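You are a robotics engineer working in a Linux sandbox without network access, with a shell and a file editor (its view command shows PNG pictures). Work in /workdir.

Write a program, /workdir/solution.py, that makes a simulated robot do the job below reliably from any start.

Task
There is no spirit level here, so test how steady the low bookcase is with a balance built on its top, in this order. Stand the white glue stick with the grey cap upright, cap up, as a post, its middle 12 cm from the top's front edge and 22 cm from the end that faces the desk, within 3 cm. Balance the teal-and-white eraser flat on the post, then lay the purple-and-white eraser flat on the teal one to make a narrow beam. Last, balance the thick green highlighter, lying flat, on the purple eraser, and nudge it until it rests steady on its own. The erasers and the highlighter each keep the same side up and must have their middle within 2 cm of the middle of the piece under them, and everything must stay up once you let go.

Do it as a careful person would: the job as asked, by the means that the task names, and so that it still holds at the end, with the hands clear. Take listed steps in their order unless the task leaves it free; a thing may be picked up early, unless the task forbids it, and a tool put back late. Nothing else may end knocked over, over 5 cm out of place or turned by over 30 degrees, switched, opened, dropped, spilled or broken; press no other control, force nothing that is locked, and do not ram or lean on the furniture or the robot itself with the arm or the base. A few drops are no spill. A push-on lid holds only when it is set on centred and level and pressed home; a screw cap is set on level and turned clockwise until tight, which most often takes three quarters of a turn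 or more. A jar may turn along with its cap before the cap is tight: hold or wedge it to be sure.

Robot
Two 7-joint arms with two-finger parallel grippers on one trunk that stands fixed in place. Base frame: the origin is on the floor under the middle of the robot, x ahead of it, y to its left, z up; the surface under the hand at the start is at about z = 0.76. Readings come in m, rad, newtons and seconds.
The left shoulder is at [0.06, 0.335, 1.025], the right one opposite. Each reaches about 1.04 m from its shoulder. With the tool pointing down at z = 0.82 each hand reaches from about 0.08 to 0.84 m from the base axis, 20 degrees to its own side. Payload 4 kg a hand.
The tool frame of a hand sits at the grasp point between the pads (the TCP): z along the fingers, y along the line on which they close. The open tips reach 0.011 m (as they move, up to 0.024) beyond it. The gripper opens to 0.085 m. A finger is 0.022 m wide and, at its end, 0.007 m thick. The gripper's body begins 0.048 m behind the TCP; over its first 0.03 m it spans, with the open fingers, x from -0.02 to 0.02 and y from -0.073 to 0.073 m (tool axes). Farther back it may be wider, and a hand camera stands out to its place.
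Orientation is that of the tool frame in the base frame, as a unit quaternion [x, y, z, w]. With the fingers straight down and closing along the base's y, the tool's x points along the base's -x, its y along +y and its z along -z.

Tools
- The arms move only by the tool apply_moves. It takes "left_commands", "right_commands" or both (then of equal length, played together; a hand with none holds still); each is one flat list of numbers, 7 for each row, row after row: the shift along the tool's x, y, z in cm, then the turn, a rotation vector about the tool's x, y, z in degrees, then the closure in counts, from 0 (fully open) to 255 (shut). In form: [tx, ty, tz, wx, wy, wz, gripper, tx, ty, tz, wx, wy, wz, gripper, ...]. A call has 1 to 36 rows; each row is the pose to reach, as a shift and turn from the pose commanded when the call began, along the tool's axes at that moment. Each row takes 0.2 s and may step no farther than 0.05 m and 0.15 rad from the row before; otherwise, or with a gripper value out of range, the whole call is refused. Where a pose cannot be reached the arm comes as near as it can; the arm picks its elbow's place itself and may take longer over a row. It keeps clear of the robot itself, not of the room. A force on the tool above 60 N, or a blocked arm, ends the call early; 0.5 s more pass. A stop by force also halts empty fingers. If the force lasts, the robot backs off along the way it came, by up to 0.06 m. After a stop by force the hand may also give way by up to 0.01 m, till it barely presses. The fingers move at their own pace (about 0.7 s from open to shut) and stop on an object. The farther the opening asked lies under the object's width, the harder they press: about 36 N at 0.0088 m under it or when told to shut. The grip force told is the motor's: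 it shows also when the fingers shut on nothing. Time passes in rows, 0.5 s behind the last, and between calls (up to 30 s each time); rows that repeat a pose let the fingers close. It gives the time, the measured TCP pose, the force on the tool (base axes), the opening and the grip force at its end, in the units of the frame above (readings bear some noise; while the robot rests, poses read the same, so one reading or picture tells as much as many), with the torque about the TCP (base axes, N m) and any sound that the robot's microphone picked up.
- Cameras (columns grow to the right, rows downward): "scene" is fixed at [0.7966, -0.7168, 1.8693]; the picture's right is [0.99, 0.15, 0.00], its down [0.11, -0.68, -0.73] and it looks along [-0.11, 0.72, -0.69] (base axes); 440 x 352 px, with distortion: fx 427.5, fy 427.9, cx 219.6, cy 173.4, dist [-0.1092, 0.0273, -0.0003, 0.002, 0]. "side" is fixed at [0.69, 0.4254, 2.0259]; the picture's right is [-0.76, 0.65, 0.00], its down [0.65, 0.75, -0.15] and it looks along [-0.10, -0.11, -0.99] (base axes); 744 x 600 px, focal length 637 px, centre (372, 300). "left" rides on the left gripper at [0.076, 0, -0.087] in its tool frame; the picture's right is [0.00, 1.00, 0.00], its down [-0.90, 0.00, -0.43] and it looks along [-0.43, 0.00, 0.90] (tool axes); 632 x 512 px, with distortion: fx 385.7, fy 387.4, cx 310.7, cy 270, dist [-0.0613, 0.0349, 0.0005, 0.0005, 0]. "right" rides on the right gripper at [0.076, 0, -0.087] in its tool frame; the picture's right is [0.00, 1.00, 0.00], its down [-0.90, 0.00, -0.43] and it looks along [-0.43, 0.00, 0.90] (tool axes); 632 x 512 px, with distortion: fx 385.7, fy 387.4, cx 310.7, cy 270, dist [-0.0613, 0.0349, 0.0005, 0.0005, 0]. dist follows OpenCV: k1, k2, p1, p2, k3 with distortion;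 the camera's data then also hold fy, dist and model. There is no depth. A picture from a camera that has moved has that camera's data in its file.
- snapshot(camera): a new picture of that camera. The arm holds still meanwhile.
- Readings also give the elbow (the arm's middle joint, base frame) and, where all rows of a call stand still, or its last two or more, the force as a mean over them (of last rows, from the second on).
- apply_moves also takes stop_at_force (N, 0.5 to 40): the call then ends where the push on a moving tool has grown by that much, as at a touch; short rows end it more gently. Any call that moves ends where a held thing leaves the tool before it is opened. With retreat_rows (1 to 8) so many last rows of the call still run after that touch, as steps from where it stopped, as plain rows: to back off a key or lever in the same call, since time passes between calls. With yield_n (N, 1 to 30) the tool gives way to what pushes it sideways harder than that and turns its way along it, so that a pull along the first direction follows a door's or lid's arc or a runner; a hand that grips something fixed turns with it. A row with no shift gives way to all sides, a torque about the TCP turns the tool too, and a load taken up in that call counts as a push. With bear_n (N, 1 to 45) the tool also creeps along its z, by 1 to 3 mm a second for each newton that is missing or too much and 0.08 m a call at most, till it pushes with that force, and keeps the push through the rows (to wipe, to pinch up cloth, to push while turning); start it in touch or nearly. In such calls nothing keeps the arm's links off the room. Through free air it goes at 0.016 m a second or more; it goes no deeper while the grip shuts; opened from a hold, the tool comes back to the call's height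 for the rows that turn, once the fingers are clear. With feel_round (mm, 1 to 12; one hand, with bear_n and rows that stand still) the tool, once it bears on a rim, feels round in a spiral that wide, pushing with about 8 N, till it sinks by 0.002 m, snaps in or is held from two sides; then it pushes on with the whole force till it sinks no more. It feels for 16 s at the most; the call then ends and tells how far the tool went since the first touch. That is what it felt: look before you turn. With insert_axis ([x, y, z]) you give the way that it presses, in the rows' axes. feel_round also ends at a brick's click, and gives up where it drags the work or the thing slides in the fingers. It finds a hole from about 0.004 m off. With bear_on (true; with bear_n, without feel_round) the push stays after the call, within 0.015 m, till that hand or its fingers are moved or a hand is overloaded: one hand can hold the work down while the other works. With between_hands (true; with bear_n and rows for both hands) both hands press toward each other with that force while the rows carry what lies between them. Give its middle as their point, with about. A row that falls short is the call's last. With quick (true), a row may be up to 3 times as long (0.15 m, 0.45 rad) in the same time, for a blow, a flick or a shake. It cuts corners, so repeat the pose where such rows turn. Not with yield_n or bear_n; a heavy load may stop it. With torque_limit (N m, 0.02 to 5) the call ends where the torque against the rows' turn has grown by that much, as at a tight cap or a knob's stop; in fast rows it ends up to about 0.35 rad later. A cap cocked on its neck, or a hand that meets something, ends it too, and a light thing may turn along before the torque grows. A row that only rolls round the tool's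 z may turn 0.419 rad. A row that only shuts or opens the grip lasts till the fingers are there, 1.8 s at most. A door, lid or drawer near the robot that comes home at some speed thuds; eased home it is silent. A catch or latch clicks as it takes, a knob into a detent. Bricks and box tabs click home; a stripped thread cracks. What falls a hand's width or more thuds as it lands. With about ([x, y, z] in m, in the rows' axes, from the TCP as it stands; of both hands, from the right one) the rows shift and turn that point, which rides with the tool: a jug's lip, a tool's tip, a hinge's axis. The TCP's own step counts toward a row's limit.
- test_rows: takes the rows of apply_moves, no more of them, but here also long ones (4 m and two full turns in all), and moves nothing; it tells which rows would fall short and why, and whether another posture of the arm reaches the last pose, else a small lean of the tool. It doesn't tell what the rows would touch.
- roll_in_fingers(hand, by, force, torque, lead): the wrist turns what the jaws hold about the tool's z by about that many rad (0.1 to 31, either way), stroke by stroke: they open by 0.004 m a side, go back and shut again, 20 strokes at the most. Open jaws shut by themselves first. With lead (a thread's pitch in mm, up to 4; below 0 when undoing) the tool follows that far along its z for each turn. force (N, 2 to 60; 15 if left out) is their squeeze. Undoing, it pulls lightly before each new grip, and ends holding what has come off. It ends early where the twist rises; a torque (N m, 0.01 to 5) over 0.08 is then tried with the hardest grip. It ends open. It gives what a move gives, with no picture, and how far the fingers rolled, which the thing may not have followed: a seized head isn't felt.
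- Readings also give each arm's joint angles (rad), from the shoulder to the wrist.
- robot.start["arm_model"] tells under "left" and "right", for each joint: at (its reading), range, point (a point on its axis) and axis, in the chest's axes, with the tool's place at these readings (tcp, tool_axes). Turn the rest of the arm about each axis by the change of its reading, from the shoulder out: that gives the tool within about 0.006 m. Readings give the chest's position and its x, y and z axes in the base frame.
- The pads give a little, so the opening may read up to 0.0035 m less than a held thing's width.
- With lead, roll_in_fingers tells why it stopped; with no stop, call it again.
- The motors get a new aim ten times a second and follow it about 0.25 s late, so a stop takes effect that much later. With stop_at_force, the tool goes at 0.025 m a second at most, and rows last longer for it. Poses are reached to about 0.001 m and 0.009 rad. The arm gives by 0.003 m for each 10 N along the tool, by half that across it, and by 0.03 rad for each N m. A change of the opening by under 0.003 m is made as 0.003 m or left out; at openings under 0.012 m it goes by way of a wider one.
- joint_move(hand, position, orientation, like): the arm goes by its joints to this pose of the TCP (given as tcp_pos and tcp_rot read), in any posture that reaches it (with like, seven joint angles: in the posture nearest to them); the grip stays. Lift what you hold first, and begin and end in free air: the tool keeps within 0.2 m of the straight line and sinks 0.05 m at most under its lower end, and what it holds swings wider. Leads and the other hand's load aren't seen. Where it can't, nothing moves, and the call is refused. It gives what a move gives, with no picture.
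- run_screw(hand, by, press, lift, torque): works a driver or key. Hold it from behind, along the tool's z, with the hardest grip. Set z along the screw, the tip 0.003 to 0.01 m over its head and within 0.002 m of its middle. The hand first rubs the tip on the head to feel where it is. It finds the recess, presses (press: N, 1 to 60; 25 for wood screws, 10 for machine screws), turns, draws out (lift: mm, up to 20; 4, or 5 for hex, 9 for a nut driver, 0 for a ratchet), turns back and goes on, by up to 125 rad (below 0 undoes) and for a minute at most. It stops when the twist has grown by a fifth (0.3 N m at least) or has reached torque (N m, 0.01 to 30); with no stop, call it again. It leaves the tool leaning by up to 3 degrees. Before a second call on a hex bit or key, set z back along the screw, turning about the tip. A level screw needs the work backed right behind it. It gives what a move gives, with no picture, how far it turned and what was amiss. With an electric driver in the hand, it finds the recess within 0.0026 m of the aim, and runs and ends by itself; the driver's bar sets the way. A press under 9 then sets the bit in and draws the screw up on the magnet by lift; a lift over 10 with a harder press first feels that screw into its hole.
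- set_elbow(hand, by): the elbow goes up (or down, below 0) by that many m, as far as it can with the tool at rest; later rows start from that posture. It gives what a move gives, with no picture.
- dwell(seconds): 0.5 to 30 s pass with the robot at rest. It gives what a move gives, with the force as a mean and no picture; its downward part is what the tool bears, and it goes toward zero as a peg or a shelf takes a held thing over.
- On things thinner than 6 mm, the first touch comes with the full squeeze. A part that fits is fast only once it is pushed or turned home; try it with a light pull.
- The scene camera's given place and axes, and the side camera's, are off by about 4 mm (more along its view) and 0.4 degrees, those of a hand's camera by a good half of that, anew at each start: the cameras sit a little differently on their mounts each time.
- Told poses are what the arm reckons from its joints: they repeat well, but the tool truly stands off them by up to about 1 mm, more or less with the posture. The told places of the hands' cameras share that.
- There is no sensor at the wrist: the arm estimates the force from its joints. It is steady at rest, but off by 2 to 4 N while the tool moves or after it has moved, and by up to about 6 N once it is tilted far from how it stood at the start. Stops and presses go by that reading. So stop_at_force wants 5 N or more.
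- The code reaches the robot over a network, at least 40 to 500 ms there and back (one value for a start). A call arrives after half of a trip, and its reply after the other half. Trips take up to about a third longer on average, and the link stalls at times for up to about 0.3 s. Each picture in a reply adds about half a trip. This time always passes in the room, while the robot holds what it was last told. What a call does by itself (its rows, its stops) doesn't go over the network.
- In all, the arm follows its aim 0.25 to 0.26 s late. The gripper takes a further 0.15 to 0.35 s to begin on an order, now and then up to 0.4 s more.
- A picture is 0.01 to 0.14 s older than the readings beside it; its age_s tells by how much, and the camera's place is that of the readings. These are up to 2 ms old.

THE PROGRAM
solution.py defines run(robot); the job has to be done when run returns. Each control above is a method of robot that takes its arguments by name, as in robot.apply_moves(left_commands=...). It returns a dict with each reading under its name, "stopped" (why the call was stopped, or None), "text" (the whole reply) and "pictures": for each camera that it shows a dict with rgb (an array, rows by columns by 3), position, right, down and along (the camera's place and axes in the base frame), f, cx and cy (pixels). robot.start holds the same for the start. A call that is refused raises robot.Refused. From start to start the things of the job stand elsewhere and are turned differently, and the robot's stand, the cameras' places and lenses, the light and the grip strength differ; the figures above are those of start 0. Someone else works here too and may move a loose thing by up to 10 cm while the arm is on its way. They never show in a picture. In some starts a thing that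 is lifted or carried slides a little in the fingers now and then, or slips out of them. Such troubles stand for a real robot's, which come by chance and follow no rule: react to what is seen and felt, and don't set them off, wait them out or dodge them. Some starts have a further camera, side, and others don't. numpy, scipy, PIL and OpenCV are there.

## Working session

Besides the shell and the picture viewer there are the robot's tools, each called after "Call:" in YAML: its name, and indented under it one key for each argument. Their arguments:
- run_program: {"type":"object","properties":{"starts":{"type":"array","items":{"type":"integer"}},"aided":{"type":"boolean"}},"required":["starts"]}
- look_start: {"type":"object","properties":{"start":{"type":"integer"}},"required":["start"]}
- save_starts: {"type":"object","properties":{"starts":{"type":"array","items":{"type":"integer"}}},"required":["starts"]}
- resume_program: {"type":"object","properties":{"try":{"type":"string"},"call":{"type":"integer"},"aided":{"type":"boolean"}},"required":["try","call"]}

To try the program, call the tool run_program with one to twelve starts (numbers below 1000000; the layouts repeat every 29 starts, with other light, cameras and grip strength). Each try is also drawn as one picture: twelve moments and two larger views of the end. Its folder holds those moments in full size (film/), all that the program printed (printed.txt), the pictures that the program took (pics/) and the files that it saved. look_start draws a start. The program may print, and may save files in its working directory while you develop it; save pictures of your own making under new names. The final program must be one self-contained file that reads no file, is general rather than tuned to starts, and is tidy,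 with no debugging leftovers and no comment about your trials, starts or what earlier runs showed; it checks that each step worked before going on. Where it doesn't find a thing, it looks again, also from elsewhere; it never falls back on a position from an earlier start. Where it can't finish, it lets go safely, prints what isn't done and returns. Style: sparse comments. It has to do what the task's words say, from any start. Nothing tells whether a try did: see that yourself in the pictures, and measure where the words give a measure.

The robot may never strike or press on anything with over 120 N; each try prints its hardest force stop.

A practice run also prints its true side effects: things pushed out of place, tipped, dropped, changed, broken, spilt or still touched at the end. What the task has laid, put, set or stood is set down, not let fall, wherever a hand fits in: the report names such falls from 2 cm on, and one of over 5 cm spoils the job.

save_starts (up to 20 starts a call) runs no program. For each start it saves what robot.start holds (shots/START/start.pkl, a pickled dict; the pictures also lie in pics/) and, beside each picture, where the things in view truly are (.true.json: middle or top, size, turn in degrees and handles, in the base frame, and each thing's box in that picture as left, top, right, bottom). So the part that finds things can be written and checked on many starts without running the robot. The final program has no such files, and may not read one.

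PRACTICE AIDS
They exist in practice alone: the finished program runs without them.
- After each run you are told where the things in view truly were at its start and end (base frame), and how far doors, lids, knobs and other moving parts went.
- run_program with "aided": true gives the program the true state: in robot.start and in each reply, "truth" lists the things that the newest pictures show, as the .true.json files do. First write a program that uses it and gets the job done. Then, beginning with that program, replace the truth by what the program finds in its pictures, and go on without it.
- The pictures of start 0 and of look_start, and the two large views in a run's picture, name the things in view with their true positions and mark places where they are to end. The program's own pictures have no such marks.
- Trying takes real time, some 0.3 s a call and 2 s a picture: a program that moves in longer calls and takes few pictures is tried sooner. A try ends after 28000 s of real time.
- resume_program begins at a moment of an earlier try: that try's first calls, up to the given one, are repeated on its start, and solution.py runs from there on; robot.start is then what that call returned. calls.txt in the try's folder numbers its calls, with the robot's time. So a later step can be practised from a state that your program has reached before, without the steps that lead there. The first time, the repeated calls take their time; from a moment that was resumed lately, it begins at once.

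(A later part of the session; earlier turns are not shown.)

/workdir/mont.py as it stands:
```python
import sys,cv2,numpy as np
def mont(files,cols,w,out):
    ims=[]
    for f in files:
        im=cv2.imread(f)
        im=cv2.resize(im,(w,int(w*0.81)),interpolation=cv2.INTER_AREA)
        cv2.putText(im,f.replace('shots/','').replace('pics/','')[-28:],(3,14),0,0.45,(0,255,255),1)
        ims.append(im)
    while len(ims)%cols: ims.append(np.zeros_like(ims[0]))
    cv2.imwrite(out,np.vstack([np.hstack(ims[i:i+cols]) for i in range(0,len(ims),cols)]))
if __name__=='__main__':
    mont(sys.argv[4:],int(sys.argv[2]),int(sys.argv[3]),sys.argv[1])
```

View /workdir/v/scene.png

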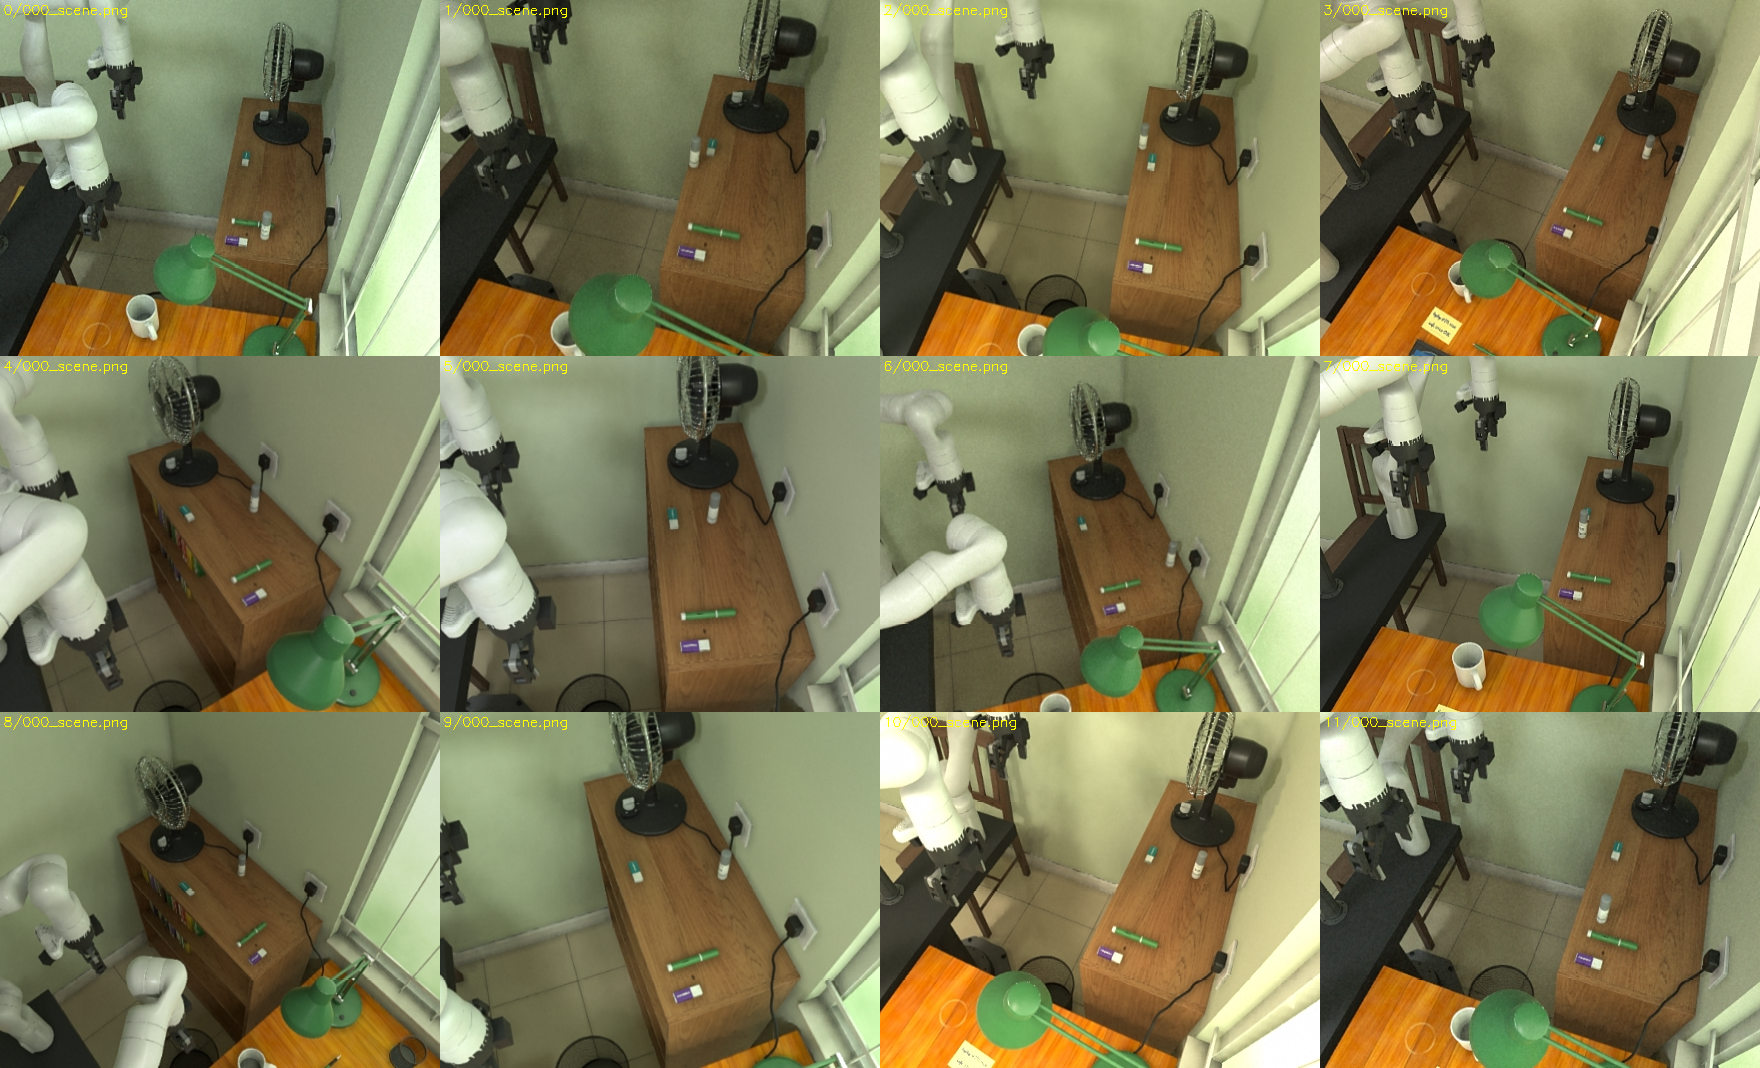

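View /workdir/v/left.png

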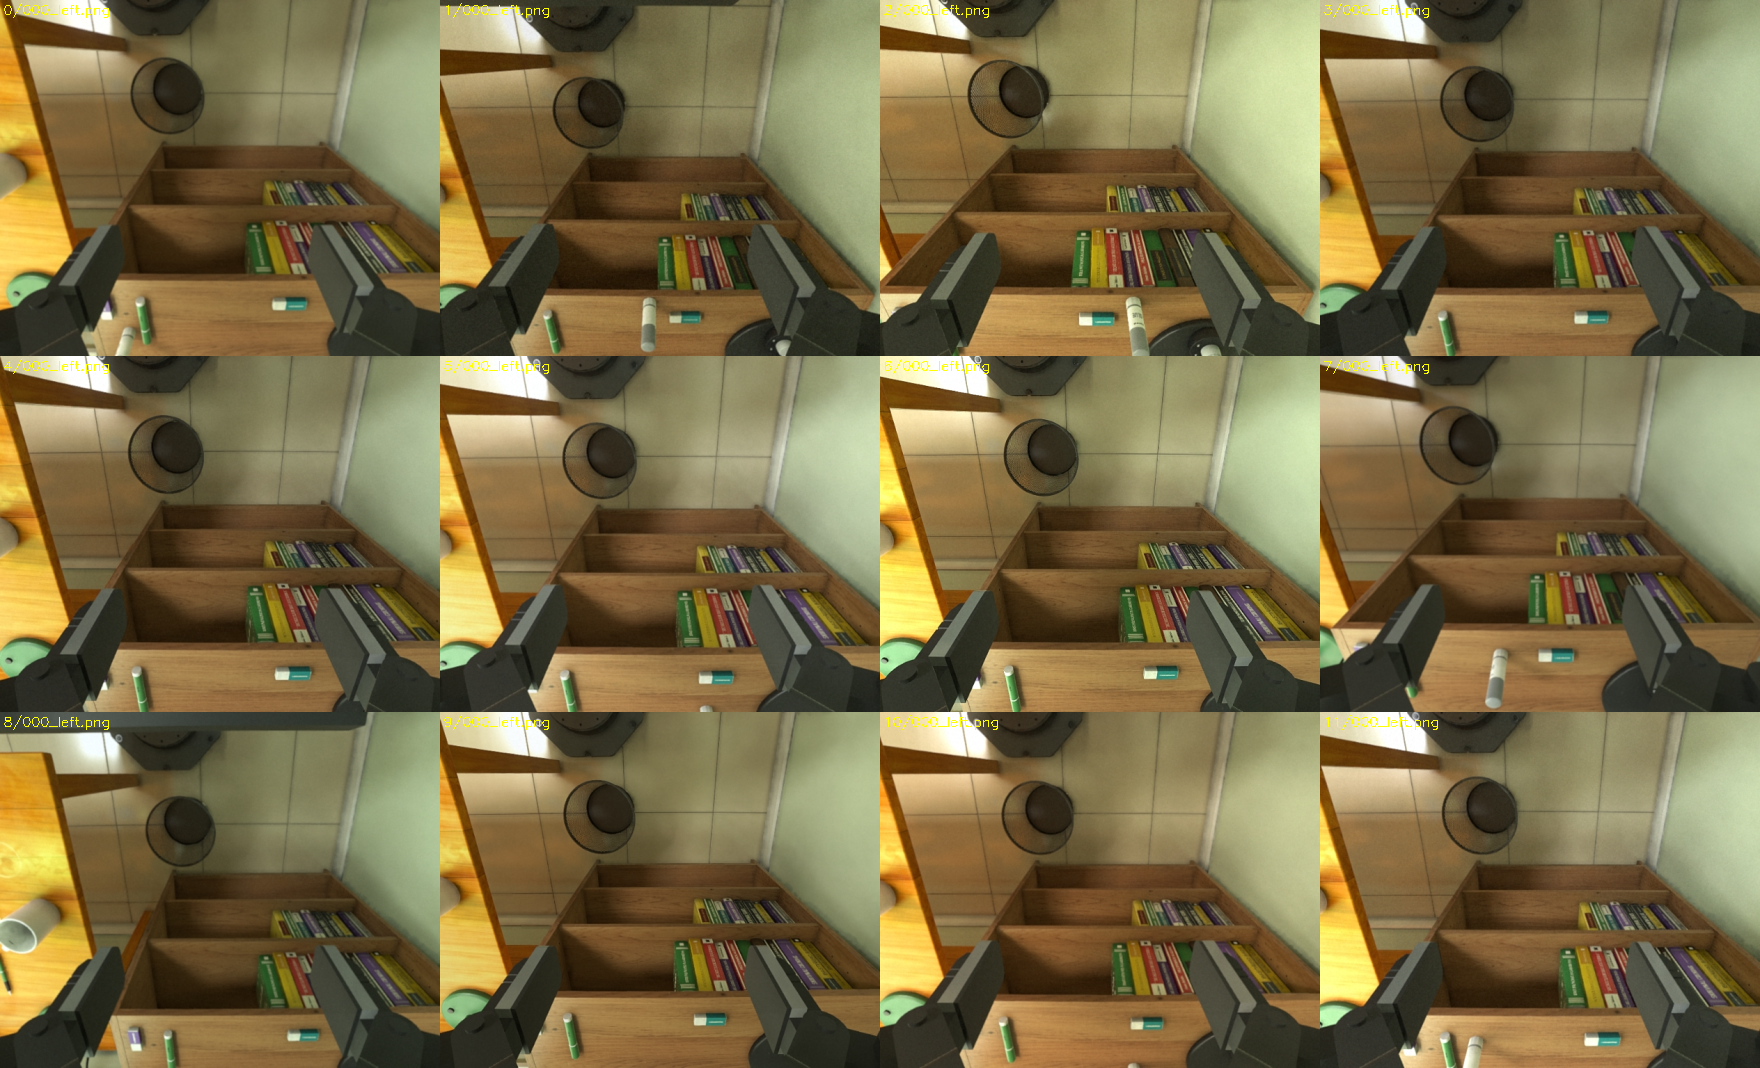

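Call:
save_starts:
  starts: [20,21,22,23,24,25,26,27,28,29,30,58,1001,20002,300003,999999,4444,55555,777,123456]

```text
shots/20: start.pkl, pics/000_scene.true.json, pics/000_right.true.json, pics/000_left.true.json, pics/000_side.true.json
shots/21: start.pkl, pics/000_scene.true.json, pics/000_right.true.json, pics/000_left.true.json, pics/000_side.true.json
shots/22: start.pkl, pics/000_scene.true.json, pics/000_right.true.json, pics/000_left.true.json, pics/000_side.true.json
shots/23: start.pkl, pics/000_scene.true.json, pics/000_right.true.json, pics/000_left.true.json, pics/000_side.true.json
shots/24: start.pkl, pics/000_scene.true.json, pics/000_right.true.json, pics/000_left.true.json, pics/000_side.true.json
shots/25: start.pkl, pics/000_scene.true.json, pics/000_right.true.json, pics/000_left.true.json, pics/000_side.true.json
shots/26: start.pkl, pics/000_scene.true.json, pics/000_right.true.json, pics/000_left.true.json, pics/000_side.true.json
shots/27: start.pkl, pics/000_scene.true.json, pics/000_right.true.json, pics/000_left.true.json, pics/000_side.true.json
shots/28: start.pkl, pics/000_scene.true.json, pics/000_right.true.json, pics/000_left.true.json, pics/000_side.true.json
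shots/29: start.pkl, pics/000_scene.true.json, pics/000_right.true.json, pics/000_left.true.json, pics/000_side.true.json
shots/30: start.pkl, pics/000_scene.true.json, pics/000_right.true.json, pics/000_left.true.json, pics/000_side.true.json
shots/58: start.pkl, pics/000_scene.true.json, pics/000_right.true.json, pics/000_left.true.json, pics/000_side.true.json
shots/1001: start.pkl, pics/000_scene.true.json, pics/000_right.true.json, pics/000_left.true.json, pics/000_side.true.json
shots/20002: start.pkl, pics/000_scene.true.json, pics/000_right.true.json, pics/000_left.true.json, pics/000_side.true.json
shots/300003: start.pkl, pics/000_scene.true.json, pics/000_right.true.json, pics/000_left.true.json, pics/000_side.true.json
shots/999999: start.pkl, pics/000_scene.true.json, pics/000_right.true.json, pics/000_left.true.json, pics/000_side.true.json
shots/4444: start.pkl, pics/000_scene.true.json, pics/000_right.true.json, pics/000_left.true.json, pics/000_side.true.json
shots/55555: start.pkl, pics/000_scene.true.json, pics/000_right.true.json, pics/000_left.true.json, pics/000_side.true.json
shots/777: start.pkl, pics/000_scene.true.json, pics/000_right.true.json, pics/000_left.true.json, pics/000_side.true.json
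shots/123456: start.pkl, pics/000_scene.true.json, pics/000_right.true.json, pics/000_left.true.json, pics/000_side.true.json
```

```bash
cd /workdir; python3 -c "
import pickle,json,glob,os
for i in sorted(int(x) for x in os.listdir('shots')):
    s=pickle.load(open(f'shots/{i}/start.pkl','rb'))
    seen={}
    for f in glob.glob(f'shots/{i}/pics/*.true.json'):
        d=json.load(open(f))
        for t in d['things']:
            if t['name'] in('mug','code slip','desk fan vanes'): continue
            c=t.get('centre',t.get('top'))
            seen[(t['name'][:4],tuple(c[:2]) if c[2] in (.9,.906,.948,.908) else tuple(c),t.get('yaw'),t.get('tilt') or '')]=1
    p=s['pictures']['left']
    print(i,i%29,'side' in s['pictures'],p['rgb'].shape[:2],p['f'],' '.join(f'{k[0]}{k[1]}{k[2]:.0f}{k[3]}'.replace(' ','') for k in sorted(seen)))
" | sed 's/eras(0.73,0.38)-90 eras(0.74,0.03)0/E/; s/high(0.78,0.1)0 low(0.838,0.37)-90/H/'
```

```text
0 0 True (512, 632) 385.7 E glue(0.818,0.064)-11 H
1 1 True (512, 632) 385.7 E glue(0.692,0.308)103 H
2 2 True (512, 632) 385.7 E glue(0.693,0.443)-101 H
3 3 True (512, 632) 385.7 E glue(0.89,0.397)-84 H
4 4 True (512, 632) 385.7 E glue(0.919,0.293)-113 H
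5 5 True (512, 632) 385.7 E glue(0.833,0.371)103 H
6 6 True (512, 632) 385.7 E glue(0.956,0.144)68 H
7 7 True (512, 632) 385.7 E glue(0.732,0.28)-18 H
8 8 True (512, 632) 385.7 E glue(0.923,0.307)-139 H
9 9 True (512, 632) 385.7 E glue(0.94,0.296)-81 H
10 10 True (512, 632) 385.7 E glue(0.874,0.364)3 H
11 11 True (512, 632) 385.7 E glue(0.741,0.153)99 H
12 12 True (512, 632) 385.7 E glue(0.771,0.274)103 H
13 13 True (512, 632) 385.7 E glue(0.908,0.094)-81 H
14 14 True (512, 632) 385.7 E glue(0.909,0.29)8 H
15 15 True (512, 632) 385.7 E glue(0.855,0.317)-93 H
16 16 True (512, 632) 385.7 E glue(0.93,0.258)-83 H
17 17 True (512, 632) 385.7 E glue(0.771,0.353)-38 H
18 18 True (512, 632) 385.7 E glue(0.944,0.171)55 H
19 19 True (512, 632) 385.7 E glue(0.699,0.148)-162 H
20 20 True (512, 632) 385.7 E glue(0.879,0.107)38 H
21 21 True (512, 632) 385.7 E glue(0.906,0.131)89 HTraceback (most recent call last):
  File "<string>", line 13, in <module>
    print(i,i%29,'side' in s['pictures'],p['rgb'].shape[:2],p['f'],' '.join(f'{k[0]}{k[1]}{k[2]:.0f}{k[3]}'.replace(' ','') for k in sorted(seen)))
                                                                   ~~~~~~~~^^^^^^^^^^^^^^^^^^^^^^^^^^^^^^^^^^^^^^^^^^^^^^^^^^^^^^^^^^^^^^^^^^^^^^^
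  File "<string>", line 13, in <genexpr>
    print(i,i%29,'side' in s['pictures'],p['rgb'].shape[:2],p['f'],' '.join(f'{k[0]}{k[1]}{k[2]:.0f}{k[3]}'.replace(' ','') for k in sorted(seen)))
                                                                                          ^^^^^^^^^^
TypeError: unsupported format string passed to NoneType.__format__
```

```bash
cd /workdir; python3 -c "
import pickle,json,glob,os
for i in sorted(int(x) for x in os.listdir('shots')):
    if i<22: continue
    s=pickle.load(open(f'shots/{i}/start.pkl','rb'))
    seen={}
    for f in glob.glob(f'shots/{i}/pics/*.true.json'):
        d=json.load(open(f))
        for t in d['things']:
            if t['name'] in('mug','code slip','desk fan vanes'): continue
            c=t.get('centre',t.get('top'))
            seen[(t['name'][:4],tuple(c[:2]) if c[2] in (.9,.906,.948,.908) else tuple(c),t.get('yaw') or 0,t.get('tilt') or '')]=1
    p=s['pictures']['left']
    print(i,i%29,'side' in s['pictures'],p['rgb'].shape[:2],p['f'],' '.join(f'{k[0]}{k[1]}{k[2]:.0f}{k[3]}'.replace(' ','') for k in sorted(seen)))
" | sed 's/eras(0.73,0.38)-90 eras(0.74,0.03)0/E/; s/high(0.78,0.1)0 low(0.838,0.37)-90/H/'; grep -h -o '"name": "[a-z ]*"' shots/*/pics/*.true.json | sort | uniq -c
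```

```text
22 22 True (512, 632) 385.7 desk(0.775,0.58,0.947)0 desk(0.845,0.58,1.099)-90 E glue(0.813,0.294)173 H
23 23 True (512, 632) 385.7 E glue(0.94,0.113)-162 H
24 24 True (512, 632) 385.7 E glue(0.912,0.241)14 H
25 25 True (512, 632) 385.7 desk(0.775,0.58,0.947)0 desk(0.845,0.58,1.099)-90 E glue(0.778,0.402)99 H
26 26 True (512, 632) 385.7 E glue(0.929,0.186)-103 H
27 27 True (512, 632) 385.7 E glue(0.889,0.127)26 H
28 28 True (512, 632) 385.7 E glue(0.904,0.113)30 H
29 0 True (512, 632) 385.7 E glue(0.818,0.064)-11 H
30 1 True (512, 632) 385.7 E glue(0.692,0.308)103 H
58 0 True (512, 632) 385.7 E glue(0.818,0.064)-11 H
777 23 True (512, 632) 385.7 E glue(0.94,0.113)-162 H
1001 15 True (512, 632) 385.7 E glue(0.855,0.317)-93 H
4444 7 True (512, 632) 385.7 E glue(0.732,0.28)-18 H
20002 21 True (512, 632) 385.7 E glue(0.906,0.131)89 H
55555 20 True (512, 632) 385.7 E glue(0.879,0.107)38 H
123456 3 True (512, 632) 385.7 E glue(0.89,0.397)-84 H
300003 27 True (512, 632) 385.7 E glue(0.889,0.127)26 H
999999 21 True (512, 632) 385.7 E glue(0.906,0.131)89 H
     28 "name": "code slip"
      8 "name": "desk fan speed dial"
     16 "name": "desk fan vanes"
      8 "name": "desk fan"
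    320 "name": "eraser"
    160 "name": "glue stick"
    160 "name": "highlighter"
    160 "name": "low bookcase top"
    144 "name": "mug"
```

```bash
cd /workdir; grep -h -o '{"name": "desk fan[^}]*}' shots/22/pics/000_scene.true.json; cat > base.py <<'E'
import pickle
import numpy as np
from scipy.spatial.transform import Rotation as Rot


def tool_axes(azimuth, tilt):
    """Fingers lean from straight down towards the azimuth, camera on top, jaws level."""
    h = np.array([np.cos(azimuth), np.sin(azimuth), 0.0])
    up = np.array([0.0, 0.0, 1.0])
    z = np.sin(tilt) * h - np.cos(tilt) * up
    x = np.cos(tilt) * h + np.sin(tilt) * up
    return np.column_stack([x, np.cross(z, x), z])


class Arm:
    def __init__(self, robot, side):
        self.robot, self.side = robot, side
        self.grip = 0
        self.read(robot.start)

    def read(self, reply):
        self.reply = reply
        s = self.side
        self.pos = np.array(reply[s + "_tcp_pos"], float)
        self.rot = Rot.from_quat(reply[s + "_tcp_rot"]).as_matrix()
        self.gap = reply[s + "_finger_gap"]
        self.joints = np.array(reply[s + "_joint angles"])
        return reply

    def send(self, rows, **kw):
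        return self.read(self.robot.apply_moves(**{self.side + "_commands": [float(v) for r in rows for v in r]}, **kw))

    def go(self, pos, rot=None, step=0.03, turn=0.12, **kw):
        rot = self.rot if rot is None else rot
        d = self.rot.T @ (np.array(pos) - self.pos)
        w = Rot.from_matrix(self.rot.T @ rot).as_rotvec()
        n = int(max(1, np.ceil(max(np.linalg.norm(d) / step, np.linalg.norm(w) / turn))))
        assert n <= 36, n
        return self.send([[*(100 * d * k / n), *np.degrees(w * k / n), self.grip] for k in range(1, n + 1)], **kw)

    def roll(self, a):
        n = int(np.ceil(abs(a) / 0.3))
        return self.send([[0, 0, 0, 0, 0, np.degrees(a * k / n), self.grip] for k in range(1, n + 1)])

    def jaws(self, g, n=1):
        g0, self.grip = self.grip, g
        return self.send([[0, 0, 0, 0, 0, 0, g0 + (g - g0) * k / n] for k in range(1, n + 1)])
E
cat base.py > solution.py; cat >> solution.py <<'E'

def run(robot):
    L, R = Arm(robot, 'left'), Arm(robot, 'right')
    log = []
    def snap(tag, cams=('left',)):
        for c in cams:
            r = robot.snapshot(camera=c)
            log.append((tag, c, r))
        print(tag, L.pos, L.joints, L.gap, L.reply['left_ft_force'], L.reply['stopped'], L.reply['clock'])
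    r = R.go([0.30, -0.22, 1.22]); print(r['text'], list(r), list(r.get('pictures', {})))
    L.roll(-np.pi)
    rad = np.radians
    L.go([0.60, 0.25, 1.22], tool_axes(0, rad(50))); snap('over', ('left', 'scene'))
    L.go([0.68, 0.20, 1.22], tool_axes(0, rad(40))); snap('over2')
    L.go([0.70, 0.10, 1.10], tool_axes(0, rad(40))); snap('over3')
    L.go([0.78, 0.10, 1.0], tool_axes(0, rad(40))); snap('hl0')
    L.go([0.78, 0.10, 0.95], tool_axes(0, rad(40))); snap('hl1')
    L.go([0.74, 0.03, 0.95], tool_axes(0, rad(40))); snap('pu')
    L.go([0.66, 0.10, 0.97], tool_axes(0, rad(75))); snap('low')
    L.go([0.73, 0.30, 1.08], tool_axes(0, rad(40)))
    L.go([0.73, 0.38, 0.95], tool_axes(0, rad(40))); snap('teal')
    L.go([0.73, 0.30, 1.08], tool_axes(0, rad(40)))
    L.go([0.86, 0.29, 1.04], tool_axes(0, rad(50))); snap('glue')
    L.go([0.72, 0.25, 1.10], tool_axes(0, rad(40)))
    for g in (60, 120, 160, 190, 220, 255):
        L.jaws(g); snap('g%d' % g)
    pickle.dump(log, open('log.pkl', 'wb'))
E
```

```text
{"name": "desk fan vanes", "centre": [0.803, 0.58, 1.165], "moves": "turns", "axis": [1.0, 0.0, 0.0], "pivot": [0.83, 0.58, 1.165], "now": 0.0, "shut_open": [0.0, 180.0], "box": [340, 2, 394, 82]}
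{"name": "desk fan speed dial", "centre": [0.775, 0.58, 0.947], "handles": [[0.775, 0.58, 0.946]], "moves": "turns", "axis": [0.0, 0.0, -1.0], "pivot": [0.775, 0.58, 0.936], "now": 0.0, "shut_open": [0.0, 120.0], "box": [329, 89, 341, 100]}
{"name": "desk fan", "centre": [0.845, 0.58, 1.099], "size": [0.268, 0.22, 0.399], "yaw": -90.0, "tilt": 0, "foot_top_z": [0.9, 1.299], "handles": [[0.84, 0.58, 1.037]], "box": [315, -7, 427, 138]}
```

Call:
run_program:
  starts: [4]
  aided: true

```text
start 4: the program ran to its end; ended at 50 s after 36 calls; force stops 0; side effects: none; picture: runs/003_start4/film.png
truly, at the start (base frame, m): glue stick middle [0.919, 0.293, 0.948], turned -113.0 degrees; low bookcase top top [0.838, 0.37, 0.9], turned -90.0 degrees; eraser middle [0.73, 0.38, 0.906], turned -90.0 degrees; eraser middle [0.74, 0.03, 0.906], turned 0.0 degrees; highlighter middle [0.78, 0.1, 0.908], turned 0.0 degrees; mug middle [0.53, -0.2, 0.807], turned -50.0 degrees
truly, at the end (base frame, m): glue stick middle [0.919, 0.293, 0.948], turned -113.0 degrees; low bookcase top top [0.838, 0.37, 0.9], turned -90.0 degrees; eraser middle [0.73, 0.38, 0.906], turned -90.0 degrees; eraser middle [0.74, 0.03, 0.906], turned 0.0 degrees; highlighter middle [0.78, 0.1, 0.908], turned 0.0 degrees; desk fan plug middle [0.988, 0.34, 1.03], turned -90.0 degrees; desk fan cord middle [0.954, 0.397, 0.922]; desk lamp plug middle [0.988, 0.05, 1.03], turned -90.0 degrees; desk fan vanes middle [0.803, 0.58, 1.165], turned to 0.0 degrees (shut 0.0, open 180.0); desk fan middle [0.845, 0.58, 1.099], turned -90.0 degrees; desk fan speed dial middle [0.775, 0.58, 0.947], turned to 0.0 degrees (shut 0.0, open 120.0); paperback middle [0.802, 0.346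, 0.728], turned -90.0 degrees; paperback middle [0.802, 0.384, 0.735], turned -90.0 degrees; paperback middle [0.802, 0.42, 0.739], turned -90.0 degrees; desk lamp cord middle [0.923, -0.041, 0.893]; paperback middle [0.802, 0.453, 0.737], turned -90.0 degrees
truly, parts that move: desk fan vanes turns from 0 (shut) to 180 (open) degrees: 0 at the start, 0 to 0 on the way, 0 at the end; desk lamp switch slides from 0 (shut) to 2 (open) mm: -0 at the start, -0 to -0 on the way, -0 at the end; desk fan speed dial turns from 0 (shut) to 120 (open) degrees: 0 at the start, 0 to 0 on the way, 0 at the end
: [-1.0, 1.7, 0.7]
right_ft_torque: [-0.19, -0.17, 0.27]
right_finger_gap: 0.0852
right_grasp_force: 0.0
right_joint angles: [0.527, -0.096, 0.091, 1.391, 0.009, 1.847, 2.704]
right_elbow: [0.0288, -0.3549, 1.4438]
right joints allow a turn about the tool's z of: [5.76, -0.349]
chest position: [0.0, 0.0002, 1.0248]
chest axes: [[1.0, 0.0, 0.0], [0.0, 1.0, 0.0], [0.0, 0.0, 1.0]] ['stopped', 'text', 'clock', 'left_tcp_pos', 'left_tcp_rot', 'left_ft_force', 'left_ft_torque', 'left_finger_gap', 'left_grasp_force', 'left_joint angles', 'left_elbow', 'right_tcp_pos', 'right_tcp_rot', 'right_ft_force', 'right_ft_torque', 'right_finger_gap', 'right_grasp_force', 'right_joint angles', 'right_elbow', "right joints allow a turn about the tool's z of", 'chest position', 'chest axes', 'truth', 'pictures'] []
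over [0.6005 0.2503 1.2194] [ 0.178  0.005 -0.072  1.648  0.305  0.66  -0.414] 0.0852 [3.4, 1.5, -2.2] None 8.5
over2 [0.68   0.1999 1.2199] [ 0.239  0.309 -0.096  1.169  0.286  1.004 -0.391] 0.0852 [1.0, 0.3, 0.0] None 11.1
over3 [0.7005 0.1004 1.0994] [ 0.459  0.469 -0.028  1.306  0.456  0.78  -0.714] 0.0852 [1.4, 1.0, -1.9] None 13.6
hl0 [0.7792 0.0997 1.0002] [ 0.412  0.709 -0.002  1.211  0.461  0.62  -0.71 ] 0.0852 [3.5, -0.1, -0.7] None 16.1
hl1 [0.7797 0.0991 0.9501] [ 0.442  0.757  0.051  1.285  0.489  0.497 -0.777] 0.0852 [0.4, 0.7, 0.1] None 17.9
pu [0.7394 0.0313 0.9497] [ 0.632  0.75   0.143  1.309  0.517  0.532 -0.925] 0.0852 [0.8, 0.8, -2.6] None 19.8
low [0.6606 0.0994 0.9693] [ 1.459  1.251  1.403  2.115  0.223 -0.576 -1.428] 0.0852 [4.5, -0.6, -0.7] None 23.4
teal [0.7291 0.3802 0.9503] [-0.374  0.606 -0.408  1.656  0.639  0.26  -0.447] 0.0852 [1.5, -0.8, -1.7] None 30.5
glue [0.8597 0.2907 1.0396] [-0.103  0.726 -0.339  1.216  0.695  0.421 -0.579] 0.0852 [0.7, 1.5, 0.5] None 35.6
g60 [0.7202 0.2507 1.1005] [-0.154  0.445 -0.499  1.405  0.559  0.707 -0.541] 0.0652 [2.6, -0.3, -0.4] None 39.7
g120 [0.7202 0.2507 1.1005] [-0.154  0.445 -0.499  1.405  0.559  0.707 -0.541] 0.0452 [2.4, -0.3, -0.6] None 41.6
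g160 [0.7202 0.2507 1.1005] [-0.154  0.445 -0.499  1.405  0.559  0.707 -0.541] 0.0312 [2.4, -0.3, -0.4] None 43.6
g190 [0.7202 0.2507 1.1005] [-0.154  0.445 -0.499  1.405  0.559  0.707 -0.541] 0.0212 [2.6, -0.3, -0.4] None 45.5
g220 [0.7202 0.2507 1.1005] [-0.154  0.445 -0.499  1.405  0.559  0.707 -0.541] 0.0112 [2.5, -0.3, -0.8] None 47.5
g255 [0.7202 0.2507 1.1005] [-0.154  0.445 -0.499  1.405  0.559  0.707 -0.541] 0.0 [2.4, -0.4, -0.5] None 49.4
```

```bash
cd /workdir; ls runs/003_start4 runs/003_start4/pics; cat runs/003_start4/calls.txt | head -8; python3 mont.py v/a.png 3 632 $(ls runs/003_start4/pics/*left.png | sed -n 1,10p | tail -9)
```

```text
runs/003_start4:
calls.txt
film
film.png
log.pkl
pics
printed.txt
solution.py

runs/003_start4/pics:
000_left.json
000_left.png
000_right.json
000_right.png
000_scene.json
000_scene.png
000_side.json
000_side.png
005_left.json
005_left.png
006_scene.json
006_scene.png
008_left.json
008_left.png
010_left.json
010_left.png
013_left.json
013_left.png
015_left.json
015_left.png
017_left.json
017_left.png
020_left.json
020_left.png
024_left.json
024_left.png
028_left.json
028_left.png
032_left.json
032_left.png
034_left.json
034_left.png
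036_left.json
036_left.png
039_left.json
039_left.png
041_left.json
041_left.png
043_left.json
043_left.png
1 2.5 s apply_moves
2 6.0 s apply_moves
3 8.5 s apply_moves
4 8.8 s snapshot
5 9.3 s snapshot
6 11.1 s apply_moves
7 11.4 s snapshot
8 13.6 s apply_moves
```

View /workdir/v/a.png

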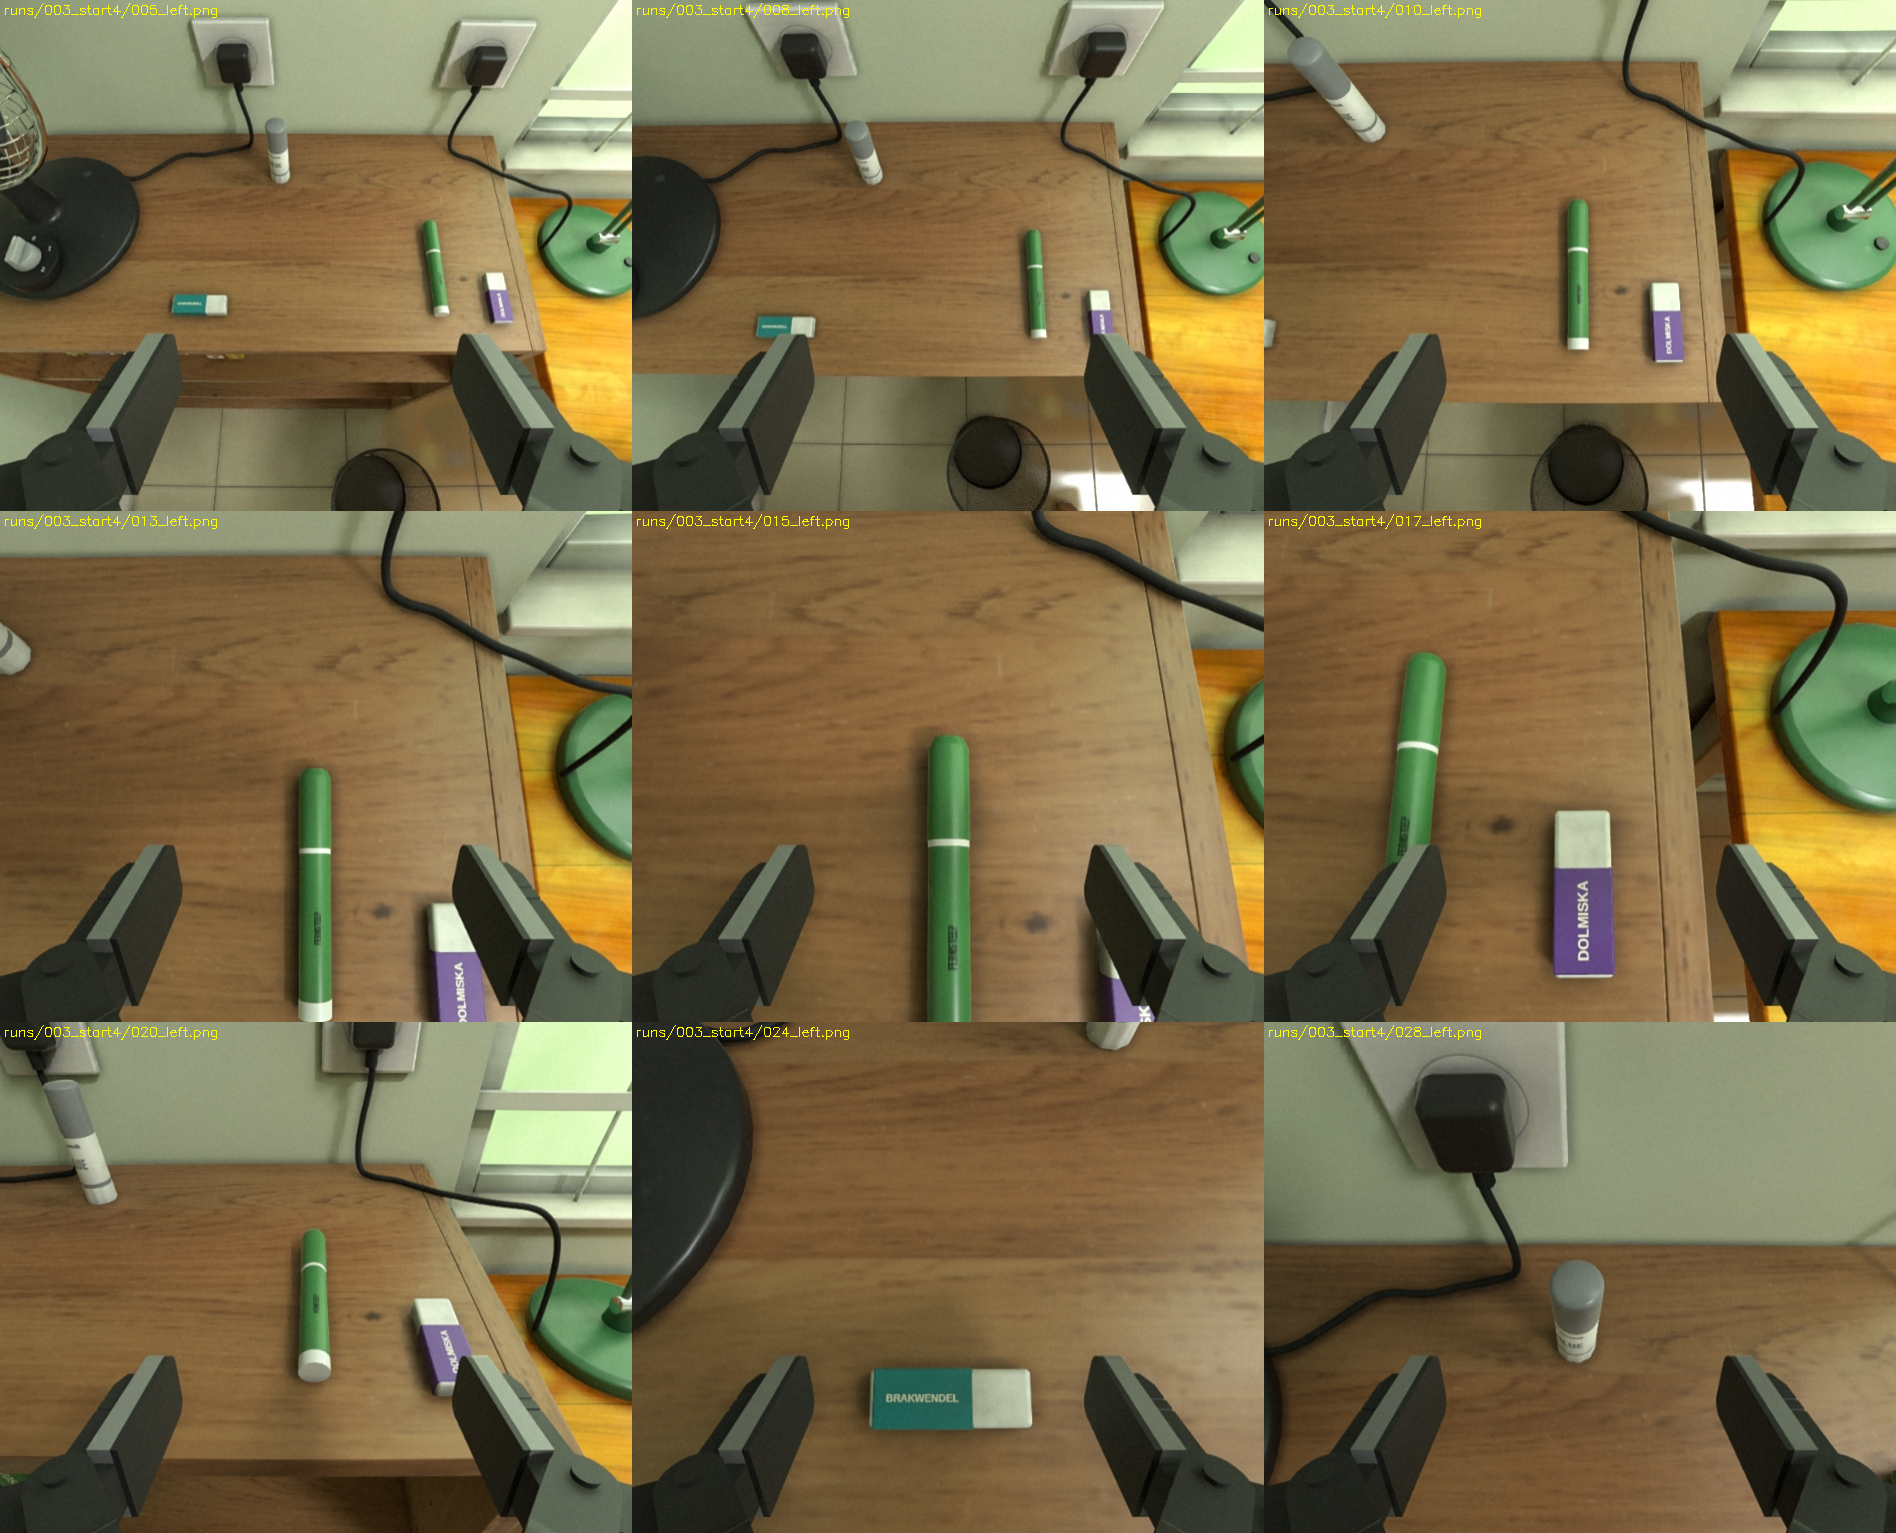

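```bash
cd /workdir; cat base.py > solution.py; cat >> solution.py <<'E'

rad = np.radians
UP = np.array([0, 0, 1.0])
def counts(gap): return float(np.clip(255 * (1 - gap / 0.0853), 0, 255))
def tip(gap): return 0.011 + np.sqrt(0.05716**2 - (gap / 2 - 0.0049)**2) - 0.04303
def low(gap, t): return tip(gap) * np.cos(t) + 0.011 * np.sin(t)

def run(robot):
    L, R = Arm(robot, 'left'), Arm(robot, 'right')
    log = []
    def truth(r):
        return [(t['name'][:4], t['centre'], t.get('yaw'), t.get('tilt')) for t in r['truth'] if t['name'] in ('glue stick', 'eraser', 'highlighter')]
    def say(tag):
        r = L.reply
        print(tag, L.pos, 'gap', L.gap, r['left_grasp_force'], 'F', r['left_ft_force'], r['stopped'], r['clock'])
    def snap(tag, cams=('left',)):
        say(tag)
        for c in cams:
            r = robot.snapshot(camera=c)
            log.append((tag, c, r))
        print('   ', truth(r))
        return r
    def touch(depth, rate=0.0005, f=5):
        n = int(depth / rate)
        d = L.rot.T @ -UP
        return L.send([[*(100 * d * rate * k), 0, 0, 0, L.grip] for k in range(1, n + 1)], stop_at_force=f)
    def H(a): return np.array([np.cos(a), np.sin(a), 0])
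    R.go([0.30, -0.22, 1.22])
    L.roll(-np.pi)
    L.go([0.60, 0.25, 1.22], tool_axes(0, rad(50))); r = snap('over')
    g = np.array([t['centre'] for t in r['truth'] if t['name'] == 'glue stick'][0])
    a, t = 0.0, rad(50)
    p = g + [0, 0, 0.022] - 0.008 * tool_axes(a, t)[:, 2]
    L.jaws(counts(0.06))
    L.go(p + [-0.06, 0, 0.07], tool_axes(a, t)); snap('pre glue')
    L.go(p, step=0.012); L.go(p); snap('at glue')
    L.jaws(counts(0.021), 6); snap('grip glue')
    L.go(p + [0, 0, 0.02], step=0.005)
    goal = np.array([0.803, 0.205, 0.9])
    q = goal + (p - [g[0], g[1], 0.9])
    L.go(q + [0, 0, 0.02], step=0.015); snap('carry')
    L.go(q + [0, 0, 0.004], step=0.005); say('near')
    touch(0.010); say('touch'); print(L.reply['text'][:300])
    L.read(robot.dwell(seconds=0.5)); say('dwell')
    L.jaws(counts(0.06), 8); snap('released')
    L.go(L.pos + [-0.04, 0, 0.06], step=0.012); snap('clear')
    top = 0.997
    for name, c, a0, a1, w, h in (('teal', [0.73, 0.38], 0, rad(35), 0.062, 0.012), ('purple', [0.74, 0.03], 0, rad(-55), 0.022, 0.012), ('hl', [0.78, 0.1], 0, rad(-55), 0.017, 0.017)):
        t = rad(40)
        off = tip(w) * np.sin(t) - 0.011 * np.cos(t) + 0.002
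        p = np.array([*c, 0.9 + low(w, t) + 0.0015]) - off * H(a0)
        L.go(np.r_[L.pos[:2], 1.09])
        L.jaws(counts(min(0.0853, w + 0.03)))
        L.go(np.r_[p[:2], 1.09], tool_axes(a0, t))
        L.go(p + [0, 0, 0.04]); snap('pre ' + name)
        L.go(p, step=0.008); L.go(p, tool_axes(a0, t)); say('at')
        L.jaws(counts(w - 0.004), 6); snap('grip ' + name)
        L.go(p + [0, 0, top - 0.9 + 0.025], step=0.012); snap('lifted')
        q = np.array([*goal[:2], p[2] + top - 0.9]) - off * H(a1)
        L.go(q + [0, 0, 0.025], tool_axes(a1, t), step=0.015, turn=0.08); 
        L.go(q + [0, 0, 0.003], tool_axes(a1, t), step=0.006); L.go(q + [0, 0, 0.003], tool_axes(a1, t)); snap('near'); print('   expect', q, L.joints)
        touch(0.008, 0.00025); say('touch')
        L.read(robot.dwell(seconds=0.5)); snap('dwell')
        L.go(L.pos + [0, 0, 0.0008]); say('backed')
        L.jaws(counts(w + 0.006), 10); snap('released')
        L.read(robot.dwell(seconds=2)); snap('later')
        L.jaws(counts(min(0.0853, w + 0.03)), 4)
        L.go(L.pos + [0, 0, 0.05], step=0.01); snap('clear')
        top += h
    L.go([0.66, 0.20, 1.06], tool_axes(0, rad(85))); snap('side')
    L.read(robot.dwell(seconds=20)); snap('end')
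    pickle.dump(log, open('log.pkl', 'wb'))
E
```

```text
(no output)
```

Call:
run_program:
  starts: [4]
  aided: true

```text
start 4: the program ran to its end; ended at 205 s after 104 calls; force stops 0; side effects: none; picture: runs/004_start4/film.png
truly, at the start (base frame, m): glue stick middle [0.919, 0.293, 0.948], turned -113.0 degrees; low bookcase top top [0.838, 0.37, 0.9], turned -90.0 degrees; eraser middle [0.73, 0.38, 0.906], turned -90.0 degrees; eraser middle [0.74, 0.03, 0.906], turned 0.0 degrees; highlighter middle [0.78, 0.1, 0.908], turned 0.0 degrees; mug middle [0.53, -0.2, 0.807], turned -50.0 degrees
truly, at the end (base frame, m): glue stick middle [0.804, 0.205, 0.948], turned -113.0 degrees; low bookcase top top [0.838, 0.37, 0.9], turned -90.0 degrees; eraser middle [0.803, 0.205, 1.003], turned -55.0 degrees; eraser middle [0.808, 0.209, 1.014], turned -58.0 degrees; highlighter middle [0.804, 0.206, 1.029], turned -55.0 degrees; desk fan plug middle [0.988, 0.34, 1.03], turned -90.0 degrees; desk lamp plug middle [0.988, 0.05, 1.03], turned -90.0 degrees; desk fan cord middle [0.954, 0.397, 0.922]; paperback middle [0.802, 0.346, 0.728], turned -90.0 degrees; desk lamp cord middle [0.923, -0.041, 0.893]; paperback middle [0.802, 0.384, 0.735], turned -90.0 degrees; desk fan speed dial middle [0.775, 0.58, 0.947], turned to 0.0 degrees (shut 0.0, open 120.0); paperback middle [0.802, 0.42, 0.739], turned -90.0 degrees; desk fan vanes middle [0.803, 0.58, 1.165], turned to 0.0 degrees (shut 0.0, open 180.0); desk fan middle [0.845, 0.58, 1.099], turned -90.0 degrees; paperback middle [0.802, 0.453, 0.737], turned -90.0 degrees
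truly, parts that move: desk fan vanes turns from 0 (shut) to 180 (open) degrees: 0 at the start, 0 to 0 on the way, 0 at the end; desk fan speed dial turns from 0 (shut) to 120 (open) degrees: 0 at the start, 0 to 0 on the way, 0 at the end; desk lamp switch slides from 0 (shut) to 2 (open) mm: -0 at the start, -0 to -0 on the way, -0 at the end
l [0.7701 0.1004 0.9269] gap 0.016 17.2 F [1.4, 1.1, -1.7] None 146.3
    [('glue', [0.804, 0.205, 0.948], -113.0, 0), ('eras', [0.803, 0.206, 1.003], -55.0, 0), ('eras', [0.803, 0.206, 1.014], -55.0, 0), ('high', [0.78, 0.101, 0.909], 0.0, 2)]
lifted [0.7694 0.0997 1.0738] gap 0.016 17.1 F [1.6, -0.4, -0.8] None 150.2
    [('glue', [0.804, 0.205, 0.948], -113.0, 0), ('eras', [0.803, 0.206, 1.003], -55.0, 0), ('eras', [0.803, 0.206, 1.014], -55.0, 0), ('high', [0.779, 0.1, 1.056], 0.0, 2)]
near [0.7983 0.2127 1.052 ] gap 0.016 17.6 F [4.6, -1.7, -0.2] None 156.6
    [('glue', [0.804, 0.205, 0.948], -113.0, 0), ('eras', [0.803, 0.206, 1.003], -55.0, 0), ('eras', [0.803, 0.206, 1.014], -55.0, 0), ('high', [0.804, 0.206, 1.034], -55.0, 2)]
   expect [0.7974628  0.21290795 1.04873443] [-0.269  0.897 -0.581  0.78  -0.12   1.11   0.97 ]
touch [0.7979 0.2128 1.0468] gap 0.016 17.3 F [3.5, -1.6, 3.2] None 164.3
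dwell [0.7978 0.2127 1.0468] gap 0.016 17.7 F [3.4, -1.7, 3.2] None 165.7
    [('glue', [0.804, 0.205, 0.948], -113.0, 0), ('eras', [0.802, 0.205, 1.003], -55.0, 0), ('eras', [0.802, 0.206, 1.014], -55.0, 0), ('high', [0.804, 0.205, 1.028], -55.0, 2)]
backed [0.7977 0.2126 1.0468] gap 0.016 17.8 F [3.5, -1.6, 2.4] None 167.2
released [0.7977 0.2128 1.0444] gap 0.024 0.0 F [3.3, 0.4, 0.9] None 170.7
    [('glue', [0.804, 0.205, 0.948], -113.0, 0), ('eras', [0.803, 0.205, 1.003], -55.0, 0), ('eras', [0.808, 0.209, 1.014], -58.0, 0), ('high', [0.804, 0.206, 1.028], -55.0, 0)]
later [0.7977 0.2128 1.0445] gap 0.024 0.1 F [3.2, 0.2, 1.1] None 174.0
    [('glue', [0.804, 0.205, 0.948], -113.0, 0), ('eras', [0.803, 0.205, 1.003], -55.0, 0), ('eras', [0.808, 0.209, 1.014], -58.0, 0), ('high', [0.804, 0.206, 1.029], -55.0, 0)]
clear [0.7978 0.2123 1.0948] gap 0.0468 0.1 F [2.7, 3.0, -0.4] None 179.2
    [('glue', [0.804, 0.205, 0.948], -113.0, 0), ('eras', [0.803, 0.205, 1.003], -55.0, 0), ('eras', [0.808, 0.209, 1.014], -58.0, 0), ('high', [0.804, 0.206, 1.029], -55.0, 0)]
side [0.6594 0.2002 1.0596] gap 0.0468 0.0 F [4.5, -1.2, 0.2] None 183.3
    [('glue', [0.804, 0.205, 0.948], -113.0, 0), ('eras', [0.803, 0.205, 1.003], -55.0, 0), ('eras', [0.808, 0.209, 1.014], -58.0, 0), ('high', [0.804, 0.206, 1.029], -55.0, 0)]
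end [0.6598 0.2003 1.0596] gap 0.0468 0.0 F [4.5, -1.2, 0.1] None 204.7
    [('glue', [0.804, 0.205, 0.948], -113.0, 0), ('eras', [0.803, 0.205, 1.003], -55.0, 0), ('eras', [0.808, 0.209, 1.014], -58.0, 0), ('high', [0.804, 0.206, 1.029], -55.0, 0)]
```

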